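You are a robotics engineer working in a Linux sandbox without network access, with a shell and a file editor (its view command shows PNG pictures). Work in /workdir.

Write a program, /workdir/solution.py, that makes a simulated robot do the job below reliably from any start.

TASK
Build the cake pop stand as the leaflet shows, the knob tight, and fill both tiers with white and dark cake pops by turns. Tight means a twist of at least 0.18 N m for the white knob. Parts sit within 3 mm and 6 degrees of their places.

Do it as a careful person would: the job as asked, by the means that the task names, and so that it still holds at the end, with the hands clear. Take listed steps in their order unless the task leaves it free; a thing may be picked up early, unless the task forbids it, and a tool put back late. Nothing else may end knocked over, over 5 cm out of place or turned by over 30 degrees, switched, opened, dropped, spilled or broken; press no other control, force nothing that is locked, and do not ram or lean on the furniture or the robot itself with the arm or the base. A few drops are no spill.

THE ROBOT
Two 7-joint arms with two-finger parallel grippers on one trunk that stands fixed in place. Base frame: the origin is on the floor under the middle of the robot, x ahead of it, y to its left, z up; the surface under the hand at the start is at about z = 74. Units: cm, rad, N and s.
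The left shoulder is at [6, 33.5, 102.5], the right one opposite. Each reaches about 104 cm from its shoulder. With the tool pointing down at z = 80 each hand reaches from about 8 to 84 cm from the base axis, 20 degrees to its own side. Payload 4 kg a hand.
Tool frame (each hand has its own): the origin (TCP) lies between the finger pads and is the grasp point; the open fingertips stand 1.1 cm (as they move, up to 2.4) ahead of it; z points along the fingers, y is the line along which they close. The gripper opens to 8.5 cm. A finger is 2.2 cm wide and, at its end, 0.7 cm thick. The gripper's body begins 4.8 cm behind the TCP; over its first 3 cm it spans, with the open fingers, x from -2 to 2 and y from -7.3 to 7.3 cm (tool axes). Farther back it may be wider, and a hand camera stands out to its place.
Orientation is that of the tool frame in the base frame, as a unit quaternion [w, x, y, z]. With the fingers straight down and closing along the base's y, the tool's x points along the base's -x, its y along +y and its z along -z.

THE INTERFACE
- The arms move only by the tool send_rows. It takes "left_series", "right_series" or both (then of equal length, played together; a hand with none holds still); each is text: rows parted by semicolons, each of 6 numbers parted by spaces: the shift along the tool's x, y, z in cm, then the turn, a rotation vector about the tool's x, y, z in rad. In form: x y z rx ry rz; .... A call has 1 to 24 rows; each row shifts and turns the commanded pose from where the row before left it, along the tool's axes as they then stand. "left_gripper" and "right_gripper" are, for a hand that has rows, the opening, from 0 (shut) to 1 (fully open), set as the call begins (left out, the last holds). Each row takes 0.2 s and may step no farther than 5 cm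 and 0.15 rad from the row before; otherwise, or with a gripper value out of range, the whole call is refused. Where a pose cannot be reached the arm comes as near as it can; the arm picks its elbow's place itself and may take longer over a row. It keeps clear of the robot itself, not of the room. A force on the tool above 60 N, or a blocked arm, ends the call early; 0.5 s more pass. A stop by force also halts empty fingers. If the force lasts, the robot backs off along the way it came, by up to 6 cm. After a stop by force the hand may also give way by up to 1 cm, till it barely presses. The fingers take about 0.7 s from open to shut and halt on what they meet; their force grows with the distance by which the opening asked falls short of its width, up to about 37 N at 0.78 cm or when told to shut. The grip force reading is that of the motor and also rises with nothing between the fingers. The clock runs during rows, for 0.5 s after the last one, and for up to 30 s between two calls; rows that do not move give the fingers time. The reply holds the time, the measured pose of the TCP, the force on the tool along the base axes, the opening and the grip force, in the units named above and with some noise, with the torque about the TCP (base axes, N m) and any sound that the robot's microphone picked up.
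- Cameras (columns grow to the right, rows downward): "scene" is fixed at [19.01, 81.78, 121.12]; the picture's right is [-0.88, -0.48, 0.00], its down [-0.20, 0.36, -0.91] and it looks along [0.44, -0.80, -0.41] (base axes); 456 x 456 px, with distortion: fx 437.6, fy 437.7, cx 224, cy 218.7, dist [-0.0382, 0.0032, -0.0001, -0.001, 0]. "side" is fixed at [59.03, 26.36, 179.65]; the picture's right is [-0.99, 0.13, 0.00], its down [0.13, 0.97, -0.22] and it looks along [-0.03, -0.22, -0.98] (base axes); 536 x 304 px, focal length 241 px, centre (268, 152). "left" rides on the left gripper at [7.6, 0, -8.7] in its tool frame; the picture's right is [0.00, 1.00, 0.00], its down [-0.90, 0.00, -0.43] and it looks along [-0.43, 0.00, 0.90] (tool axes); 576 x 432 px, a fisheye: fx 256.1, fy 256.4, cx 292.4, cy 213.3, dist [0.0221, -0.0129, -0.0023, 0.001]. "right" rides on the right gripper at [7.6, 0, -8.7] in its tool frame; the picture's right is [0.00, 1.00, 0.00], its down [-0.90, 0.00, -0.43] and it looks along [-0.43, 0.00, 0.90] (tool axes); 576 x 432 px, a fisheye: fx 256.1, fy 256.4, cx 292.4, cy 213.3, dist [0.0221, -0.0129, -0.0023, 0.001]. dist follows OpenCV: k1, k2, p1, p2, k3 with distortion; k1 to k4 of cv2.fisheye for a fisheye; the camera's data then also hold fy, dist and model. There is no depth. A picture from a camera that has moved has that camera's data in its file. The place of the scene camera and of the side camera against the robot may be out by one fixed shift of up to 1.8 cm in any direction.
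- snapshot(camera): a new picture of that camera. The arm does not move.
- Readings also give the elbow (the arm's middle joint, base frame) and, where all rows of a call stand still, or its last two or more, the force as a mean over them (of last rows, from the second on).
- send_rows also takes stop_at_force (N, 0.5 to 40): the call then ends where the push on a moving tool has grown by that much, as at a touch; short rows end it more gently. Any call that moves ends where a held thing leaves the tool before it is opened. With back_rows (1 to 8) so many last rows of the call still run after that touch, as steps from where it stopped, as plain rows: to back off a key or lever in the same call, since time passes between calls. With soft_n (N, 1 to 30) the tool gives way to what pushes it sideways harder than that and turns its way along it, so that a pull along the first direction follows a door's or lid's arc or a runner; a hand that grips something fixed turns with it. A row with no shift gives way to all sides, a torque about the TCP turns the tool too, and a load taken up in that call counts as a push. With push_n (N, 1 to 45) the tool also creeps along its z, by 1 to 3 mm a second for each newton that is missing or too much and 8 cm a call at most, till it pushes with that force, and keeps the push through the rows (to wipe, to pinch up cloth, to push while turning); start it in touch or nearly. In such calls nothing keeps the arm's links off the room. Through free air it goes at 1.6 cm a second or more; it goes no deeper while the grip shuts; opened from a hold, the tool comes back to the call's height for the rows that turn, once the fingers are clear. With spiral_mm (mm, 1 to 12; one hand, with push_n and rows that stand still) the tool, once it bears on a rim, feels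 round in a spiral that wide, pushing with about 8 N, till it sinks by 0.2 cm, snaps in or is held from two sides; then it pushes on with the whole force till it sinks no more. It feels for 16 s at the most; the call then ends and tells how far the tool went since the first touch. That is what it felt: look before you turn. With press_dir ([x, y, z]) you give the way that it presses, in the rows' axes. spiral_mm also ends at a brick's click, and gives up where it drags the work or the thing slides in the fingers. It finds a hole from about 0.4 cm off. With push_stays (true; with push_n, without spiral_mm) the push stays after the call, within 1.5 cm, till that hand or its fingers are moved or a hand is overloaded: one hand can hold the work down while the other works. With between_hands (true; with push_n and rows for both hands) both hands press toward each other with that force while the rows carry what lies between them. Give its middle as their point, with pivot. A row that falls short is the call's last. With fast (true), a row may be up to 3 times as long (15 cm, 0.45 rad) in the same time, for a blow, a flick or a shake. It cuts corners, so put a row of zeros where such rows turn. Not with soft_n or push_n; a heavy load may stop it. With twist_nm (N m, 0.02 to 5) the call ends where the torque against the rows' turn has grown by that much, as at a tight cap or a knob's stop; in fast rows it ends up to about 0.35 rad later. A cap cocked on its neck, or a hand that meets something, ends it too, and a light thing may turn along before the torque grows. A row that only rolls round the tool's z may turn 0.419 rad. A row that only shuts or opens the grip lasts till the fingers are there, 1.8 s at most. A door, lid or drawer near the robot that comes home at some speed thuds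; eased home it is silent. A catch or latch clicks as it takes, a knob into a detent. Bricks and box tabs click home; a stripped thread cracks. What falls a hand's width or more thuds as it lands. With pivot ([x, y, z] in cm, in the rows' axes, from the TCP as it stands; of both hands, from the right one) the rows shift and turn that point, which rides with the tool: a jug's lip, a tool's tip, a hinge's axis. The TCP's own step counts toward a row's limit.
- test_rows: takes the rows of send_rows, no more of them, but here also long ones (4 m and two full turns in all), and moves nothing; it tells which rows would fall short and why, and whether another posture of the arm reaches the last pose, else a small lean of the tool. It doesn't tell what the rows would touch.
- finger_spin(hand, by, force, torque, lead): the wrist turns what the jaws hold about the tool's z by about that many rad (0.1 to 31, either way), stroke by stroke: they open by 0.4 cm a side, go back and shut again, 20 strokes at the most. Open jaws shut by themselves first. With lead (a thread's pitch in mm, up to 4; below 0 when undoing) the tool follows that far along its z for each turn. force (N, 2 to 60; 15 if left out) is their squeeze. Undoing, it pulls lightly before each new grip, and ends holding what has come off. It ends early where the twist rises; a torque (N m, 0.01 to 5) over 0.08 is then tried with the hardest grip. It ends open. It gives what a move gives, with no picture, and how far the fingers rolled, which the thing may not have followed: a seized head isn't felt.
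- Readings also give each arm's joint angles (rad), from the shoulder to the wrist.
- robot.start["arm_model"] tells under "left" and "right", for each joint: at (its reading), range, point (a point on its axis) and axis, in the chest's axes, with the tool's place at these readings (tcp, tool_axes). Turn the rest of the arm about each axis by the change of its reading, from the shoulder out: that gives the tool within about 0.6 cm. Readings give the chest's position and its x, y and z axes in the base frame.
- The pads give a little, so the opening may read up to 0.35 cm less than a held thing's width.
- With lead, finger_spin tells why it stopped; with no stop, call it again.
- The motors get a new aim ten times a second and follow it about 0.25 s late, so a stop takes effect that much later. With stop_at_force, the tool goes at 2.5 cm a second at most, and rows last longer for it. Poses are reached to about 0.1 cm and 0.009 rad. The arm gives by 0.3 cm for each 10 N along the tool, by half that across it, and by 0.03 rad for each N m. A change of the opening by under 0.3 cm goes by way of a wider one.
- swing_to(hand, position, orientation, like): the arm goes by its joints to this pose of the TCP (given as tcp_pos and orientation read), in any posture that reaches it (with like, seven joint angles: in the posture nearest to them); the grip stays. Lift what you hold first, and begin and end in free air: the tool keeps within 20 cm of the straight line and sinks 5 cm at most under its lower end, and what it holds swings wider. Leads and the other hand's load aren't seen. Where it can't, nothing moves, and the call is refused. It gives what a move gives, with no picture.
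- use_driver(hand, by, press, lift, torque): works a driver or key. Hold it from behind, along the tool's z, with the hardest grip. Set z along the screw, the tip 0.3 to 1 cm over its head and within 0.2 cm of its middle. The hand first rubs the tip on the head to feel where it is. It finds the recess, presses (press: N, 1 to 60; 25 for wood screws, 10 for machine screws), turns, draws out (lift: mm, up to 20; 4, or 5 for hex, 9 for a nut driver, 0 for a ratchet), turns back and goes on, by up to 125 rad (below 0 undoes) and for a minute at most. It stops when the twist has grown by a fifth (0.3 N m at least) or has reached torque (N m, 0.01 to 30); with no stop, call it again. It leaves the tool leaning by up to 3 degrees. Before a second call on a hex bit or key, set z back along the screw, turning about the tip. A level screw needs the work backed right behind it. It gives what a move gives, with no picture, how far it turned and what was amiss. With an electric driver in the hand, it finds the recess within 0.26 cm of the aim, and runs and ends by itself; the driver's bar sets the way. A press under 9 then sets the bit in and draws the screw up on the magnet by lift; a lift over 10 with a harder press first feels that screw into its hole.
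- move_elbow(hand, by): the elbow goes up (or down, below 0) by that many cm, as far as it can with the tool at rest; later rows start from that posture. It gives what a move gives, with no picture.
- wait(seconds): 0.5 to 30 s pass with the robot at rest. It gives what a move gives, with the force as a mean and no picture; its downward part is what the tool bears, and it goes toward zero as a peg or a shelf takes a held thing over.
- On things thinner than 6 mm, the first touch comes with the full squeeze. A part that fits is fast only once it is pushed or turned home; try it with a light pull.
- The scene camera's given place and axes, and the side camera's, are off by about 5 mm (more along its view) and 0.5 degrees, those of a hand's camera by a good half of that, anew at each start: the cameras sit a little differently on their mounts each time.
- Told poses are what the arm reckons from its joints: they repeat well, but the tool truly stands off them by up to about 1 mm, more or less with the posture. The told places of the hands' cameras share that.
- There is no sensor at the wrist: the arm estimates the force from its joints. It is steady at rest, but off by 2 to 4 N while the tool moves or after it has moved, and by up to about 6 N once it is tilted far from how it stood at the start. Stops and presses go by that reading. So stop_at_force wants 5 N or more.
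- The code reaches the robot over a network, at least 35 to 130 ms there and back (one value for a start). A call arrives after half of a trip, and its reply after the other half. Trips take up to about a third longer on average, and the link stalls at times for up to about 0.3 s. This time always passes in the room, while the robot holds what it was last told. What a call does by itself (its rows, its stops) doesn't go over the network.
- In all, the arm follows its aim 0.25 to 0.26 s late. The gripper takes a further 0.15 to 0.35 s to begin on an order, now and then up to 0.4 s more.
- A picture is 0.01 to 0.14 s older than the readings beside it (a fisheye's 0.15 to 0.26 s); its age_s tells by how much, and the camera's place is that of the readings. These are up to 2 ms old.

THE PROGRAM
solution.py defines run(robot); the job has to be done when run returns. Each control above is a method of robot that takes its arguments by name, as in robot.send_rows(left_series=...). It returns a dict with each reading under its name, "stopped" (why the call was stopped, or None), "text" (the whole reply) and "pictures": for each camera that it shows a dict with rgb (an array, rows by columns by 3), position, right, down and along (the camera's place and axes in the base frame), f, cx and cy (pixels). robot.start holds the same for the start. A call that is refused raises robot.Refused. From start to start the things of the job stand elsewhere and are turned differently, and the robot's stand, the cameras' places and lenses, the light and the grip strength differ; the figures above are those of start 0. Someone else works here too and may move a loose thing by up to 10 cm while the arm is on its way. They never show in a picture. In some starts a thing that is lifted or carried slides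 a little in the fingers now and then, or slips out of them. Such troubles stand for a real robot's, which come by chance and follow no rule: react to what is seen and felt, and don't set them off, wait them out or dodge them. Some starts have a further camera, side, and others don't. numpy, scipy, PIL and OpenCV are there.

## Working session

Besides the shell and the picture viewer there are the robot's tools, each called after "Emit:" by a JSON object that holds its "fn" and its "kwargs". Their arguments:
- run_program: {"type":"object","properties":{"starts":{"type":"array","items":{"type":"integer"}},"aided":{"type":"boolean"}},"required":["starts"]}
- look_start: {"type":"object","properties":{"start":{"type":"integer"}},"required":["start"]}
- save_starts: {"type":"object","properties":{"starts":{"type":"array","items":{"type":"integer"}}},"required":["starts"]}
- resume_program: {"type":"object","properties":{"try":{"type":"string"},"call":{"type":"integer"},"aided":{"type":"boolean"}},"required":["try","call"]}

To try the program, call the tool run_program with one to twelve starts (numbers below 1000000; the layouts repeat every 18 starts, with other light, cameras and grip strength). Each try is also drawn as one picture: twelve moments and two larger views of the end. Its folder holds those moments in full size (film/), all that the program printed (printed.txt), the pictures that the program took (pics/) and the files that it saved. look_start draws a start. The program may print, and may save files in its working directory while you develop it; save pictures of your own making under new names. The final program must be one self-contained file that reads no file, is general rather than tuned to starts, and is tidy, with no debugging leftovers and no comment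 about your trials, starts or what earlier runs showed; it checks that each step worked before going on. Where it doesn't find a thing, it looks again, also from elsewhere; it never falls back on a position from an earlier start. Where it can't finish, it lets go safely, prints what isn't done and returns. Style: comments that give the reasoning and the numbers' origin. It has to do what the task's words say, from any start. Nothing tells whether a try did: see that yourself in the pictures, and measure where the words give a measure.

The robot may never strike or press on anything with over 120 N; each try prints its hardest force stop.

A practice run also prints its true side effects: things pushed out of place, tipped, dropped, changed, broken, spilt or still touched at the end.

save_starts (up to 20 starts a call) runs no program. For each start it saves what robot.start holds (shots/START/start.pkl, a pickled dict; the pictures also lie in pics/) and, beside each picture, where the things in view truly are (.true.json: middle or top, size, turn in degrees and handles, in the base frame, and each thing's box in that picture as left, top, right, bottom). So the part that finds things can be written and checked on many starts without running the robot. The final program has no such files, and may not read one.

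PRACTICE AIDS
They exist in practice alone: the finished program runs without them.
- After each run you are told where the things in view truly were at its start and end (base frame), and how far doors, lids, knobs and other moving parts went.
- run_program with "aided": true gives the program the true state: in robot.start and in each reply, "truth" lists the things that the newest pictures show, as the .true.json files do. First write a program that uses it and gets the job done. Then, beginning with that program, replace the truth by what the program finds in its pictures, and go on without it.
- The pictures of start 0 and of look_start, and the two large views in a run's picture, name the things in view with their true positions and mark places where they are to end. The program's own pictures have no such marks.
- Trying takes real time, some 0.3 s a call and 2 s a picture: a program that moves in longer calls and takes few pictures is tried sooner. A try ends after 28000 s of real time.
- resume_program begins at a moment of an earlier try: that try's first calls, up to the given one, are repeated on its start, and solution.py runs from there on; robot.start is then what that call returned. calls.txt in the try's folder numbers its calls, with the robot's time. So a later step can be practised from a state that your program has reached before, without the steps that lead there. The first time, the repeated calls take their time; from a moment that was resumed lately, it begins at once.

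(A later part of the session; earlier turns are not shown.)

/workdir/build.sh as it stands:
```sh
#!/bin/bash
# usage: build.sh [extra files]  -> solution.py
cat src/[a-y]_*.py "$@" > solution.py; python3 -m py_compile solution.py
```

```bash
cd /workdir && cat src/j_job.py | sed -n 1,420p
```

```text
# ------------------------------------------------------------------ the job

# Where each hand looks from, as x, y to its own side, z and forward lean.  With a lean of
# CAMERA_TILT the camera looks straight down.  All are above the finished stand.
LOOKOUTS = [(42, 38, 100, 0), (42, 12, 100, 0), (71, 12, 97, CAMERA_TILT), (71, 38, 97, CAMERA_TILT),
            (49, 38, 97, CAMERA_TILT), (49, 12, 97, CAMERA_TILT)]
# While something is missing or can't be got at, it looks again from these shifts in x and y.
DETOURS = [(0, 0), (3, 9), (-3, -11)]
TOUCH = 9.0             # N; the force reading is off by up to 4 N while the tool moves
KNOB_OPENING = 4.7      # 0.9 cm to spare on each side of the knob
THREAD_PITCH = 1.25     # mm, that of an M8 rod
KNOB_ENTRY = 0.38       # the knob goes this far onto the rod before the threads meet
FIRST_WIND = 2.35       # rad: what the wrist can turn in one go from the middle of its range
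TIGHT = 0.25            # N m: the 0.18 asked for, and twice the error of a mean of twelve readings
HARDEST_GRIP = 32.0     # N; the pads slip at 0.01 N m for each N, and from 0.45 N m on the held foot turns too
# Where a stick tries for its hole, in cm along the camera's view and across it.  It finds
# the hole from 0.25 cm off, and a picture errs most along the view.
PECKS = [(0, 0), (0.4, 0), (-0.4, 0), (0.2, 0.35), (0.2, -0.35), (-0.2, 0.35), (-0.2, -0.35),
         (0.8, 0), (-0.8, 0), (0.6, 0.35), (0.6, -0.35), (-0.6, 0.35), (-0.6, -0.35), (0, 0.7), (0, -0.7)]
MOST_MOVES = 70         # the job takes 14, and one more for each thing that has to be taken anew
MOST_TROUBLES = 14
MOST_MISHAPS = 3        # with one thing in hand; then it is put down, to be taken anew


class Job:
    def __init__(self, robot):
        self.robot, self.world = robot, World()
        self.arms = [Arm(robot, side) for side in ('left', 'right')]
        self.arms[0].other, self.arms[1].other = self.arms[::-1]
        self.calibrated = False
        self.surveyed = False       # nothing has been touched since the last survey
        self.doubt = True           # it has to look round before the next move
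        self.detour = 0             # how many surveys in a row have shown no move to make
        self.troubles = 0
        self.mishaps = 0            # troubles with the thing that is now in hand
        self.twist = 0.0            # N m that the knob was felt to bear
        self.tier_slack = 0.045     # rad by which the tier may stand askew; each try to turn it adds a little

    def holder(self):
        return next((arm for arm in self.arms if arm.held), None)

    # -------------------------------------------------------------- getting about

    def go(self, arm, pose):
        arm.aim = pose
        legs = route(arm, pose, self.world.obstacles() + [OtherHand(arm.other)])
        # Every third pose makes a row, and a repeated one keeps the arm from cutting the corner.
        arm.follow([leg[i] for leg in legs for i in [*range(3, len(leg), 3), -1, -1]][:-1])
        if legs and arm.pose.misses(legs[-1][-1], 0.5, 0.04):
            raise Trouble(f'the {arm.side} arm fell short')

    def go_home(self, arm):
        if arm.pose.misses(arm.home, 1.0, 0.1):
            try:
                self.go(arm, arm.home)
            except Trouble:
                # A swing sinks by up to 5 cm, so it begins that far above the finished stand.
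                height = max(arm.home.tcp[2] + arm.overhang / 2, arm.pose.tcp[2])
                arm.feel(arm.within_reach(Pose(at_height(arm.pose.tcp, height), arm.pose.axes)), 20, 2.0)
        if arm.pose.misses(arm.home, 1.0, 0.1) or abs(arm.joints - EASY_JOINTS).max() > 1.5:
            arm.swing_home()

    # -------------------------------------------------------------- looking

    def lookout(self, arm, x, y, z, lean):
        self.go(arm, arm.within_reach(Pose([x, y, z + arm.overhang], leaning([0, -lean, 0], np.pi))))
        view = arm.look()
        if arm.held:
            hide_thing(view, arm.load)
        return view

    def calibrate(self, arm, views):
        """The pads at two openings tell where the camera sits on the hand."""
        self.go(arm, Pose([49, 25 * arm.sign, 97], arm.pose.axes))
        arm.grip(3.0)
        arm.mount = fit_mount([views[0], views[-1], arm.look()]).values
        for view in views:
            view.set_mount(arm.mount)

    def look_round(self):
        views, foot, (ahead, aside) = [], self.world.foot, DETOURS[self.detour]
        for arm in sorted(self.arms, key=lambda arm: not arm.pose.misses(arm.home, 1.0, 0.1)):
            self.go_home(arm.other)
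            self.go_home(arm)
            if not arm.held:
                arm.grip(OPEN)
            places = [(x + ahead, (y + aside) * arm.sign, z, lean) for x, y, z, lean in LOOKOUTS]
            if 'knob' in self.world.built:
                # The pops on the stand hide each other, except from nearly straight above.
                places += [(foot.middle[0] - CAMERA_PLACE[0] + dx, foot.middle[1] + 4 * arm.sign, 104, 0) for dx in (4, -4)]
            own = [self.lookout(arm, *place) for place in places]
            if not self.calibrated:
                self.calibrate(arm, own)
            views += own
        self.calibrated = True
        return views

    def note(self, part):
        """A part that has been seen counts as built if it sits on the rod as the leaflet shows."""
        world = self.world
        done = world.on_rod(part) and part.end[2] < SEATS[part.kind] + 0.5 and part.kind != 'knob'
        if done and part.kind == 'tier':
            askew = wrap(bearing(part.spoke) - world.foot.yaw - world.tier_turn, TAU / 4)
            print('   askew %.1f' % np.degrees(askew))
            done, self.tier_slack = abs(askew) < self.tier_slack, self.tier_slack + 0.012
            world.tier_turn += askew * done
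        if done:
            world.built.append(part.kind)
        else:
            world.things.append(part)

    def survey(self):
        """Finds everything anew."""
        views, world = self.look_round(), self.world
        foot, block, leaflet = find_wood(views)
        if not foot:
            self.detour = (self.detour + 1) % len(DETOURS)
            raise Trouble('the foot is not in sight')
        planted = [(hole.owner, hole.index) for hole in world.holes() if world.filled(hole)] if world.foot else []
        # The foot looks the same every 60 degrees, but the colours of its holes don't.
        yaw = world.foot.yaw + wrap(foot.yaw - world.foot.yaw, TAU / 6) if world.foot else foot.yaw
        world.foot, world.block, world.leaflet = Foot(*foot.middle[:2], yaw), block, leaflet or world.leaflet
        world.tray, world.cup, world.things = find_tray(views), find_cup(views) or world.cup, []
        in_hand = [arm.held.kind for arm in self.arms if arm.held]
        loose = [kind for kind in PARTS if kind not in world.built + in_hand]
        for kind in sorted(loose, key=lambda kind: kind != 'tier'):
            part = find_tier(views, world) if kind == 'tier' else find_part(kind, views, world)
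            if kind == world.next_part():
                # A part that slipped out of the fingers may have fallen onto the rod.
                part = find_on_rod(kind, views, world) or part or find_on_rod(kind, views, world, stuck=True)
            if part:
                self.note(part)
        if 'tier' in world.built:
            face = world.foot.centre(TIER_TOP)
            hole = hole_pattern_yaw(near_views(views, face), face, TIER_HOLE_RING, 4)
            world.tier_turn += wrap(hole - world.foot.yaw - world.tier_turn, TAU / 4)
        world.things += find_pops(views, world)
        hidden = [standing_in(hole, hole.colour) for hole in world.holes()
                  if (hole.owner, hole.index) in planted and not world.pop_in(hole)]
        print('   hidden', [(pop.origin, still_stands(pop, views)) for pop in hidden])
        world.things += [pop for pop in hidden if still_stands(pop, views)]
        print('   survey', world.foot.values.round(2), '%.0f' % np.degrees(world.tier_turn), world.built, ' '.join(t.kind[:3] + ('' if not world.hole_of(t) else ':' + world.hole_of(t).owner[0]) for t in world.things))
        self.surveyed = True

    def look_at_load(self, arm):
        """A picture in which the held thing has been measured and then masked."""
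        view = arm.look()
        load = sight_held(arm, view)
        if not load:
            kind = arm.held.kind
            if arm.opening < 1:     # a stick is too thin for the opening to tell whether it is there
                arm.held = None
            raise Trouble(f'the {NAMES[kind]} does not show in the fingers')
        arm.load = load.is_pop and arm.width > 1 and sight_stick(load, view, self.world) or load
        hide_thing(view, arm.load)
        return view

    def sight_foot(self, view):
        foot = sight_slab(self.world.foot, view, self.world)
        if not foot:
            raise Trouble('the foot is not where it was')
        self.world.foot = foot

    # -------------------------------------------------------------- taking

    def reach(self, move):
        """Puts the open fingers round a thing; returns it as last seen, or None if the move has to be planned anew."""
        arm, world, thing, pose = move.arm, self.world, move.thing, move.pose
        if arm.opening < move.width + move.spare:
            self.go(arm, pose.backed(HOVER))
            arm.grip(move.width + move.spare)
        else:
            arm.grip(move.width + move.spare)
            self.go(arm, pose.backed(HOVER))
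        self.surveyed = False
        for distance in (1.5, 0.0):
            seen = resight(thing, arm.look(), world)
            if not seen or angle_between(seen.axis, thing.axis) > 0.2:
                arm.follow([pose.backed(HOVER)], 1.0)
                if not seen:
                    raise Trouble(f'the {NAMES[thing.kind]} is not where it was')
                world.things[world.things.index(move.thing)] = seen
                return None
            rotation = turn(UP * wrap(bearing(seen.axis) - bearing(thing.axis)) * (not thing.upright))
            pose, thing = Pose(seen.origin + rotation @ (pose.tcp - thing.origin), rotation @ pose.axes), seen
            arm.follow([pose.backed(4.5 if distance else 1.5)], 1.0)
            if arm.feel(pose.backed(distance), TOUCH):
                arm.follow([pose.backed(HOVER)], 1.0)
                raise Trouble(f'the fingers met something on the way to the {NAMES[thing.kind]}')
        return thing

    def take(self, move):
        """Tells whether the thing is in hand."""
        arm, world = move.arm, self.world
        self.go_home(arm.other)
        thing = self.reach(move)
        if not thing:
            return False
        arm.grip(0.0)
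        print('   opening', arm.opening)
        # The pads give by up to 0.35 cm.
        if not -0.45 < arm.opening - move.width < 0.3:
            closed = arm.opening
            arm.grip(move.width + move.spare)
            arm.follow([arm.pose.backed(4.0)], 1.0)
            raise Trouble(f'the fingers closed to {closed:.1f} cm on the {NAMES[thing.kind]}')
        rise = rise_of(thing, world)
        world.things.remove(move.thing)
        # The fingers have centred it.
        gripped = thing.at((arm.pose.tcp - thing.origin) @ thing.axis * (move.width < 1) if thing.is_pop else thing.length / 2)
        sideways = arm.pose.axes[:, 1]
        arm.load, arm.width = thing.moved(np.eye(3), sideways * ((arm.pose.tcp - gripped) @ sideways)), move.width
        self.mishaps = 0
        if not world.on_rod(thing):
            arm.follow([arm.pose.shifted(rise * UP)], 0.8)
        return True

    # -------------------------------------------------------------- putting

    def stances(self, arm, goal):
        """Ways to leave the held thing at the goal.  If the fingers touch the table first, it falls the rest."""
        on_table = not (self.world.hole_of(goal) or self.world.on_rod(goal))
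        for drop in (0.0, 0.6, 1.2, 1.8) if on_table else (0.0,):
            stances = Stances(self.world, [arm], goal, Holds.of(arm), False, drop=drop)
            stances.costs += 5 * drop
            if np.isfinite(stances.costs.min()):
                break
        return stances

    def stance(self, arm, goal):
        """The best pose in which to leave the held thing at the goal."""
        stances = self.stances(arm, goal)
        if not np.isfinite(stances.costs.min()):
            raise Trouble(f'the {NAMES[goal.kind]} does not fit its place as it is held')
        return stances.pose(0, 0)[0]

    def bring(self, arm, goal):
        """To just above the goal; returns a picture from there in which the held thing has been measured."""
        for _ in range(3):
            self.go(arm, self.stance(arm, goal).shifted(rise_of(goal, self.world) * UP))
            before, view = arm.load, self.look_at_load(arm)
            if angle_between(before.axis, arm.load.axis) < 0.12 and norm(before.origin - arm.load.origin) < 0.5:
                return view
        raise Trouble(f'the {NAMES[goal.kind]} keeps shifting in the fingers')

    def sink(self, arm, floor, slack):
        """Straight down, to `slack` past the floor at most; returns how far above the floor the held thing ends."""
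        drop = arm.load.end[2] - floor + slack
        touched = arm.feel(arm.pose.shifted(-drop * UP), TOUCH, max(drop / 20, 0.2))
        print('   sink %.2f' % (arm.load.end[2] - floor), touched, arm.force)
        return arm.load.end[2] - floor

    def release(self, arm, thing):
        """Lets go, backs off and looks whether the thing has stayed."""
        arm.let_go(arm.width + RELEASE)
        arm.follow([arm.pose.backed(4.0)], 1.0)
        seen = resight(thing, arm.look(), self.world)
        if not seen:
            raise Trouble(f'the {NAMES[thing.kind]} did not stay where it was put')
        return seen

    def lay(self, arm, goal):
        """The held thing onto the table.  It comes down slowly from high enough for a stick that hangs."""
        self.go(arm, self.stance(arm, goal).shifted(STICK_LENGTH * UP))
        arm.load = sight_held(arm, arm.look()) or arm.load
        place = arm.aimed(as_let_go(goal))
        if not arm.feel(place.shifted(1.5 * UP), TOUCH, 0.5):
            arm.feel(place, TOUCH, 0.25)
        settled = standing_on(goal.at(goal.length / 2), goal.kind) if goal.steep else goal
        self.world.things.append(self.release(arm, settled))

    def sight_mouth(self, arm, hole):
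        """Measures the held stick and a hole; returns the hole's mouth.

        The stick would hide the hole, so its tip goes beside it.  Seen in one picture and so
        close together, the two share the camera's errors.  What remains is the tip's distance
        from the camera, and that is known too once the tip touches the wood.
        """
        world, sides = self.world, heading(np.arange(12) * TAU / 12)
        poses, obstacles = arm.tip_at(hole.mouth).shifted(1.15 * sides), world.obstacles()
        room = gripper_gaps(poses.shifted(0.5 * UP), gripper_boxes(arm.opening), obstacles, arm.held).min(1)
        in_view = view_gaps(poses, hole.mouth + 1.15 * sides, obstacles)
        nearer = sides @ unit((arm.pose.camera - arm.load.end) * [1, 1, 0])
        off_the_wood = world.room(hole.mouth + 1.8 * sides - 0.3 * UP) > 0
        costs = 3 * off_the_wood + np.maximum(2 * nearer, -0.4 * nearer) - 3 * np.minimum(room, 0.5) - np.minimum(in_view, 1)
        beside = poses[costs.argmin()]
        arm.follow([beside.shifted(1.8 * UP)], 0.6)
        touched = arm.feel(beside.shifted(0.9 * UP), TOUCH) or arm.feel(beside.shifted(-1.4 * UP), 7, 0.12)
        view = self.look_at_load(arm)
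        sight, sunk = arm.load.end - view.position, hole.mouth[2] - arm.load.end[2]
        print('   touch', touched, (sight * sunk / sight[2]).round(2))
        if touched:
            arm.load = arm.load.moved(np.eye(3), sight * sunk / sight[2])
        arm.follow([arm.pose.shifted((0.6 if touched else 2.2) * UP)], 0.5)
        mouth = sight_hole(hole, view)
        return hole.mouth if mouth is None else mouth

    def peck(self, arm, mouth, depth, pecks):
        """Lowers the stick at a hole's mouth, and then round it; tells whether it has gone home."""
        onward = unit((arm.load.end - arm.pose.camera) * [1, 1, 0])
        poses = arm.tip_at(mouth + 0.5 * UP).shifted(np.array(pecks) @ [onward, np.cross(UP, onward)])
        room = gripper_gaps(poses, gripper_boxes(arm.opening), self.world.obstacles()).min(1)
        for pose in poses[room > min(room[0], 0.2) - 0.1]:
            arm.follow([pose], 0.5)
            short = self.sink(arm, mouth[2] - depth, 0.9)
            if 0.45 < short < depth - 0.6:
                # It is in the hole, and what stopped it was friction.
                short = self.sink(arm, mouth[2] - depth, 0.9)
            if abs(short) < 0.55:
                return True
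            arm.follow([arm.pose.shifted((depth - short + 0.5) * UP)], 0.6)
            if abs(short - depth) > 0.6:
                break       # it met neither the wood nor the hole's bottom, so it isn't held as thought
        return False

    def plant(self, arm, hole):
        """The held pop into a hole."""
        world, kind = self.world, arm.held.kind
        view = self.bring(arm, standing_in(hole, kind))
        if hole.colour:
            self.sight_foot(view)
        else:
            world.block = sight_slab(world.block, view, world) or world.block
        hole = next(other for other in world.holes() if (other.owner, other.index) == (hole.owner, hole.index))
        for count in (3, 7, len(PECKS)):
            if self.peck(arm, self.sight_mouth(arm, hole), hole.depth, PECKS[:count]):
                world.things.append(self.release(arm, standing_in(hole, kind)))
                return
        arm.follow([arm.pose.shifted(1.5 * UP)], 0.6)
        self.mishaps = MOST_MISHAPS
        raise Trouble(f'the stick does not go into the hole in the {hole.owner}')

    def at_depth(self, arm, depth):
        """The pose that holds a part plumb, so far down the rod."""
        kind = arm.held.kind
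        return arm.aimed(self.world.seat(kind).moved(np.eye(3), (ROD_TOP - depth - SEATS[kind]) * UP))

    def onto_rod(self, arm, entry):
        """The held part over the rod's tip, by `entry` cm if nothing stops it."""
        self.sight_foot(self.bring(arm, self.world.seat(arm.held.kind)))
        arm.follow([self.at_depth(arm, -0.8)], 0.5)
        self.sight_foot(self.look_at_load(arm))
        arm.follow([self.at_depth(arm, -0.4)], 0.5)
        touched = arm.feel(self.at_depth(arm, entry + 0.1), TOUCH, 0.2)
        print('   entry %.2f' % (ROD_TOP - arm.load.end[2]), touched, arm.force)
        return not touched

    def feel_round(self, arm):
        """A held part that bears on the rod's tip, or jams on it, is worked loose in a spiral."""
        r = arm.send(still(4), push_n=8, spiral_mm=4, press_dir=arm.held.axis.tolist())
        print('   spiral %.2f' % (ROD_TOP - arm.load.end[2]), r, arm.force)

    def lift_off_rod(self, arm):
        arm.feel(arm.pose.shifted((ROD_TOP + 1.4 - arm.load.end[2]) * UP), 20, 0.5)

    def leave_on_rod(self, arm):
        """The tier rolls in the fingers on its way down the rod, so it is turned once more on its seat."""
        seat = self.world.seat(arm.held.kind)
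        if seat.kind == 'tier':
            tier = sight_held(arm, arm.look()) or arm.load
            rotation = turn(UP * wrap(bearing(seat.spoke) - bearing(tier.spoke), TAU / 4))
            print('   turn tier %.1f' % np.degrees(turn_vector(rotation)[2]))
            arm.follow(list(glide(arm.pose, arm.pose.turned(rotation, seat.origin)))[1:])
        self.note(self.release(arm, seat))

    def stack(self, arm):
        """The held part down the rod to its seat."""
        kind = arm.held.kind
        if self.world.on_rod(arm.load):
            stuck = arm.feel(self.at_depth(arm, ROD_TOP - arm.load.end[2] - 0.1), 20, 0.2)
        else:
            stuck = not self.onto_rod(arm, 1.0)
        for _ in range(4):
            if stuck:
                self.feel_round(arm)
            stuck = self.sink(arm, SEATS[kind], 0.05) > 0.4
            if not stuck:
                return self.leave_on_rod(arm)
        self.lift_off_rod(arm)
        raise Trouble(f'the {NAMES[kind]} does not go down the rod')

    # -------------------------------------------------------------- the knob

    def hold_foot(self, arm):
        pose, cost = pressing_pose(self.world, arm)
        if not np.isfinite(cost):
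            raise Trouble(f'the {arm.side} hand has no room to hold the foot')
        arm.grip(0.0)
        self.go(arm, pose.backed(HOVER))
        arm.follow([pose.backed(1.0).shifted(0.3 * UP), pose.shifted(0.7 * UP)], 1.0)
        if not arm.feel(pose.shifted(-0.7 * UP), 6, 0.2):
            arm.follow([pose.backed(HOVER)], 1.0)
            raise Trouble('the foot is not where it was')
        arm.send(still(6), push_n=25, push_stays=True, press_dir=(-UP @ arm.pose.axes).tolist())
        print('   press', (arm.pose.tcp - pose.tcp).round(2), arm.force)

    def start_thread(self, arm):
        """The held knob onto the rod, and far enough round that a light pull no longer lifts it."""
        def wind(angle, **options):
            arm.send([[0, 0, 0, *angle / 17 * arm.held.axis]] * 17, pivot=arm.held.origin.tolist(), **options)

        self.onto_rod(arm, KNOB_ENTRY)
        for _ in range(2):
            wind(FIRST_WIND, push_n=6, press_dir=arm.held.axis.tolist())
            pressed = arm.pose
            arm.feel(pressed.shifted(0.7 * UP), TOUCH, 0.15)
            print('   pulled %.2f rose %.2f' % (ROD_TOP - arm.load.end[2], arm.pose.tcp[2] - pressed.tcp[2]), arm.force)
            if arm.pose.tcp[2] < pressed.tcp[2] + 0.25:
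                knob = Thing('knob', self.world.foot.centre(ROD_TOP - KNOB_ENTRY + PARTS['knob'][1]))
                self.world.things.append(self.release(arm, knob))
                return
            wind(-FIRST_WIND)
            self.feel_round(arm)
        self.lift_off_rod(arm)
        raise Trouble('the knob does not catch the thread')

    def spin(self, arm, grasp):
        """Spins the knob till it resists: it has 5.7 turns to go.  The fingers end open, back at the grasp."""
```

```bash
cd /workdir && cat src/j_job.py | sed -n 420,680p
```

```text
        """Spins the knob till it resists: it has 5.7 turns to go.  The fingers end open, back at the grasp."""
        for _ in range(4):
            stopped = arm.take(self.robot.finger_spin(hand=arm.side, by=12, force=20, torque=0.3, lead=THREAD_PITCH))
            print('   spin', stopped, arm.joints[6])
            if stopped:
                break
        arm.grip(KNOB_OPENING)
        arm.roll(-arm.joints[6])
        arm.follow([grasp], 0.5)

    def knob_height(self, arm, grasp):
        """How far the knob stands above its seat, felt with shut fingers on its top."""
        seated = Pose(at_height(grasp.tcp, SEATS['knob'] + PARTS['knob'][1] + fingertip(0)), grasp.axes)
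        arm.follow([seated.shifted(1.5 * UP)], 1.0)
        arm.grip(0.0)
        arm.feel(seated.shifted(-0.7 * UP), 6, 0.12)
        height = arm.pose.tcp[2] - seated.tcp[2]
        arm.follow([seated.shifted(1.5 * UP)], 1.0)
        arm.grip(KNOB_OPENING)
        print('   knob height %.2f' % height)
        if arm.feel(grasp, TOUCH):
            raise Trouble('the fingers met something on the way to the knob')
        return height

    def wrench(self, arm):
        """Turns the seated knob on till the pads slip, stroke after stroke; returns the twist that it bears.

        One reading of the twist is off by 0.08 N m, so it takes the mean of twelve, less
        that of as many with open fingers.  With a weak grip each new stroke gains a little.
        """
        def stroke(opening):
            arm.grip(opening)
            if not 2 * PARTS['knob'][0] - 0.6 < arm.opening:
                raise Trouble('the knob is no longer between the fingers')
            readings = []
            for _ in range(4):
                arm.roll(0.3)
                readings.append(-arm.moment @ arm.pose.ahead)
            arm.grip(KNOB_OPENING)
            arm.roll(-1.2)
            return np.mean(readings)

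        # The fingers' force grows with how far the opening asked falls short of the one read, over 1.1 cm.
        arm.grip(0.0)
        tight = arm.opening - 1.1 * HARDEST_GRIP / arm.squeeze if arm.squeeze > HARDEST_GRIP else 0.0
        print('   squeeze', arm.squeeze, tight)
        arm.grip(KNOB_OPENING)
        arm.roll(-0.6)
        idle, twists = np.mean([stroke(KNOB_OPENING) for _ in range(3)]), []
        while len(twists) < 4 or len(twists) < 12 and np.mean(twists[-3:]) < TIGHT:
            twists.append(stroke(tight) - idle)
        print('   twists', np.array(twists))
        return np.mean(twists)

    def tighten(self, arm):
        """Screws the knob on the rod down to its seat."""
        world = self.world
        knob = next(filter(world.on_rod, world.things))
        stances = Stances(world, [arm], knob, HOLDS['knob'], True)
        move = Move(stances, stances)
        if not np.isfinite(move.cost) or not self.reach(move):
            raise Trouble(f'the {arm.side} hand cannot get at the knob')
        # With their tips 0.8 cm above its seat, the pads hold the knob's bulge all the way down.
        grasp = Pose(at_height(arm.pose.tcp, SEATS['knob'] + 0.8 + fingertip(move.width)), arm.pose.axes)
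        try:
            arm.feel(grasp, TOUCH)
            for _ in range(3):
                self.spin(arm, grasp)
                height = self.knob_height(arm, grasp)
                if height < 0.15:       # the wrench's strokes make up for that much
                    break
            if height > 0.35:
                raise Trouble('the knob binds before it is down')
            self.twist = self.wrench(arm)
            print(f'The knob bears a twist of about {self.twist:.2f} N m.')
        finally:
            arm.grip(KNOB_OPENING)
            arm.follow([grasp.backed(5.0)], 1.0)
        world.things.remove(knob)
        world.built.append('knob')

    def screw_on(self, arm):
        """The stand would turn along with the knob, so the other hand holds it down."""
        helper = arm.other
        self.surveyed = False
        if arm.held:
            self.bring(arm, self.world.seat('knob'))
        else:
            self.go_home(arm)
        self.hold_foot(helper)
        try:
            if arm.held:
                self.start_thread(arm)
            self.tighten(arm)
        finally:
            # Its aim lies 0.8 cm deeper than it stands, for the push.
            lifted = helper.pose.shifted(2.2 * UP)
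            helper.follow([lifted, lifted, lifted.backed(HOVER)], 0.8)
        self.go_home(arm)

    # -------------------------------------------------------------- what comes next

    def put(self, arm, goal):
        self.go_home(arm.other)
        self.surveyed = False
        hole = self.world.hole_of(goal)
        if hole:
            self.plant(arm, hole)
        elif not self.world.on_rod(goal):
            self.lay(arm, goal)
        elif goal.kind == 'knob':
            self.screw_on(arm)
        else:
            self.stack(arm)

    def wanted(self):
        """The places that the leaflet's next step fills."""
        world = self.world
        if world.next_part():
            return [world.seat(world.next_part())]
        holes = [hole for hole in world.holes() if hole.colour and not world.filled(hole)]
        # The far holes go first, so that no hand has to reach over a pop that it has set.
        return [standing_in(hole, hole.colour) for hole in sorted(holes, key=lambda hole: -hole.mouth[0])
                if hole.owner == holes[0].owner and not world.pop_in(hole)]

    def goal_for(self, arm, rest):
        """Where the thing that is still in hand after a trouble can go: its place, or else the table."""
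        def easiest(goals):
            costs = [self.stances(arm, goal).costs.min() for goal in goals]
            return goals[np.argmin(costs)] if np.isfinite(min(costs, default=np.inf)) else None

        kind, places = arm.held.kind, [place for place in rests(self.world, arm.load) if not self.world.hole_of(place)]
        goal = easiest([goal for goal in self.wanted() if goal.kind == kind and arm.width > 1 and not rest]) or easiest(places)
        # A stick that is held too steeply to lie gives way once its tip is on the table.
        for pitch in np.radians([30, 42, 54]):
            if not goal and arm.held.is_pop and arm.width > 1:
                arm.held, self.mishaps = Thing(kind, arm.held.origin, [np.sin(pitch), 0, np.cos(pitch)]), MOST_MISHAPS
                goal = easiest(places)
        if not goal:
            raise Trouble(f'there is no place for the {NAMES[kind]}')
        return goal

    def set_aside(self, thing):
        if thing.toppled:
            return stand_up(self.world, self.arms, thing)
        return relay(self.world, self.arms, Stances(self.world, self.arms, thing, HOLDS[thing.kind], True), [])[0]

    def next_move(self):
        world, goals = self.world, self.wanted()
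        spare = [thing for thing in world.things if not (world.hole_of(thing) and world.filled(world.hole_of(thing)))]
        # What lies on the stand, or stands in a wrong hole, would be in the way.
        stand = [world.foot] + [world.seat(kind) for kind in world.built]
        for thing in spare:
            points = thing.beads()[:, :3]
            if points[:, 2].max() > FOOT_TOP and min(solid.gap(points).min() for solid in stand) < 0.8:
                move = self.set_aside(thing)
                if move:
                    return move
        for goal in goals:
            things = [thing for thing in spare if thing.kind == goal.kind]
            move = things and plan(world, self.arms, things, goal)
            if move:
                return move
        # What is needed can't be got at, or the way to its place is blocked, so something has to make room.
        needed = [thing for thing in spare if thing.kind in [goal.kind for goal in goals]]
        neighbours = [other for reach in (ELBOW_ROOM / 2, ELBOW_ROOM) for other in spare for thing in needed
                      if other is not thing and other.gap(thing.beads()[:, :3]).min() < reach]
        near_foot = [thing for thing in spare if needed and world.foot.gap(at_height(thing.origin, TABLE)) < 8]
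        return next(filter(None, map(self.set_aside, dict.fromkeys(neighbours + near_foot))), None)

    def step(self):
        """One move; tells whether there was any to make."""
        world, arm = self.world, self.holder()
        unfinished = next(filter(world.on_rod, world.things), None)
        if arm:
            self.put(arm, self.goal_for(arm, self.mishaps >= MOST_MISHAPS))
        elif unfinished:
            stances = Stances(world, self.arms, unfinished, HOLDS[unfinished.kind], True)
            move = Move(stances, stances)
            if not np.isfinite(move.cost):
                return False
            if unfinished.kind == 'knob':
                self.screw_on(move.arm)
            elif self.take(move):
                self.stack(move.arm)
        else:
            move = self.next_move()
            if not move:
                return False
            u = move.dbg[0]
            print(move.thing.kind, move.thing.origin.round(1), '->', move.goal.origin.round(1), move.arm.side, 'pitch %.0f yaw %.0f style %d cost %.1f' % (np.degrees(np.arctan2(u[0], u[2])), np.degrees(np.arcsin(u[1])), move.dbg[1], move.cost))
            if self.take(move):
                self.put(move.arm, move.goal)
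        return True

    @contextlib.contextmanager
    def guarded(self):
        """Tells of a trouble and goes on; later plans shun the pose at which it came."""
        try:
            yield
        except (Trouble, self.robot.Refused) as trouble:
            print(f'Trouble: {trouble}.')
            self.troubles, self.mishaps, self.doubt = self.troubles + 1, self.mishaps + 1, True
            for arm in self.arms:
                if arm.aim and arm.aim is not arm.home:
                    arm.shunned.append(arm.aim)

    def undone(self):
        world = self.world
        holes = [hole for hole in world.holes() if hole.colour and not world.filled(hole)] if world.foot else []
        return ([f'the {NAMES[kind]}' for kind in PARTS if kind not in world.built]
                + [f'a {NAMES[hole.colour]} in the {hole.owner}' for hole in holes])

    def work(self):
        """Move by move.  After a trouble, and before it believes that nothing is left to do, it looks round."""
        for arm in self.arms:
            with self.guarded():
                arm.swing_home()
        for _ in range(MOST_MOVES):
            with self.guarded():
                if self.doubt:
                    self.survey()
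                self.doubt = not self.step()
                self.detour = self.detour + 1 if self.doubt and self.surveyed else 0
            if self.detour and not self.undone() or self.detour == len(DETOURS) or self.troubles > MOST_TROUBLES:
                break

    def set_down(self, arm):
        """The last resort: with the fingers down over free table, and lower till something touches."""
        self.go_home(arm)
        spot = free_spots(self.world, arm.load)[0]
        self.go(arm, arm.within_reach(Pose(at_height(spot, arm.home.tcp[2]), arm.home.axes)))
        arm.feel(Pose(at_height(arm.pose.tcp, TABLE), arm.pose.axes), TOUCH, 0.5)
        arm.let_go(arm.width + RELEASE)
        arm.follow([arm.pose.backed(HOVER)], 1.0)

    def finish(self):
        """Puts down what is still in hand, takes the hands away and tells what isn't done."""
        for put_down in (lambda arm: self.put(arm, self.goal_for(arm, True)), self.set_down):
            if self.holder():
                with self.guarded():
                    put_down(self.holder())
        for arm in self.arms:
            with self.guarded():
                self.go_home(arm)
        undone = self.undone()
        # A knob that runs free reads about 0.05 N m.
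        if 'knob' in self.world.built and self.twist < 0.08:
            undone.append('the knob may not be tight')
        print('Not done: ' + ', '.join(undone) + '.' if undone else 'The stand is built and filled.')


def run(robot):
    job = Job(robot)
    job.work()
    job.finish()
```

```bash
cd /workdir && export OMP_NUM_THREADS=1 && ./build.sh src/dev_rec.py && (timeout 500 python3 t_mock.py 0 1 2 3 4 5 6 7 8 > /tmp/m1.txt 2>&1 & timeout 500 python3 t_mock.py 9 10 11 12 13 14 15 16 17 > /tmp/m2.txt 2>&1; wait); cut -c1-200 /tmp/m1.txt /tmp/m2.txt
```

```text
0 moves 14 t 806 cpu 24 ['The knob bears a twist of about 0.35 N m.', 'The stand is built and filled.'] []
1 moves 16 t 881 cpu 38 ['The knob bears a twist of about 0.35 N m.', 'The stand is built and filled.'] []
2 moves 16 t 894 cpu 34 ['The knob bears a twist of about 0.35 N m.', 'The stand is built and filled.'] []
3 moves 15 t 797 cpu 45 ['The knob bears a twist of about 0.35 N m.', 'The stand is built and filled.'] []
4 moves 15 t 827 cpu 30 ['The knob bears a twist of about 0.35 N m.', 'The stand is built and filled.'] []
5 moves 15 t 835 cpu 46 ['The knob bears a twist of about 0.35 N m.', 'The stand is built and filled.'] []
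6 moves 15 t 824 cpu 41 ['The knob bears a twist of about 0.35 N m.', 'The stand is built and filled.'] []
7 moves 16 t 856 cpu 31 ['The knob bears a twist of about 0.35 N m.', 'The stand is built and filled.'] []
8 moves 15 t 841 cpu 29 ['The knob bears a twist of about 0.35 N m.', 'The stand is built and filled.'] []
9 moves 16 t 881 cpu 49 ['The knob bears a twist of about 0.35 N m.', 'The stand is built and filled.'] []
10 moves 15 t 819 cpu 30 ['The knob bears a twist of about 0.35 N m.', 'The stand is built and filled.'] []
11 moves 15 t 861 cpu 33 ['The knob bears a twist of about 0.35 N m.', 'The stand is built and filled.'] []
12 moves 15 t 810 cpu 28 ['The knob bears a twist of about 0.35 N m.', 'The stand is built and filled.'] []
13 moves 16 t 868 cpu 39 ['The knob bears a twist of about 0.35 N m.', 'The stand is built and filled.'] []
14 moves 15 t 818 cpu 29 ['The knob bears a twist of about 0.35 N m.', 'The stand is built and filled.'] []
15 moves 15 t 840 cpu 35 ['The knob bears a twist of about 0.35 N m.', 'The stand is built and filled.'] []
16 moves 18 t 957 cpu 64 ['The knob bears a twist of about 0.35 N m.', 'The stand is built and filled.'] []
17 moves 15 t 812 cpu 28 ['The knob bears a twist of about 0.35 N m.', 'The stand is built and filled.'] []
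```

```bash
cd /workdir && sed -i 's/^_CHANCES, _STOP = .*/_CHANCES, _STOP = dict(column=0.4, tier=0.35, collar=0.65, knob=0.7, pop=1.6), False/' src/dev_zdrop.py && ./build.sh src/dev_rec.py src/dev_zdrop.py && rm -rf bak/src_021 && cp -r src bak/src_021 && grep -n "_CHANCES, " solution.py && df -h /workdir | tail -1 && du -sh runs
```

```text
2759:_CHANCES, _STOP = dict(column=0.4, tier=0.35, collar=0.65, knob=0.7, pop=1.6), False
/dev/vda        252G  4.0G   78G   5% /
2.4G	runs
```

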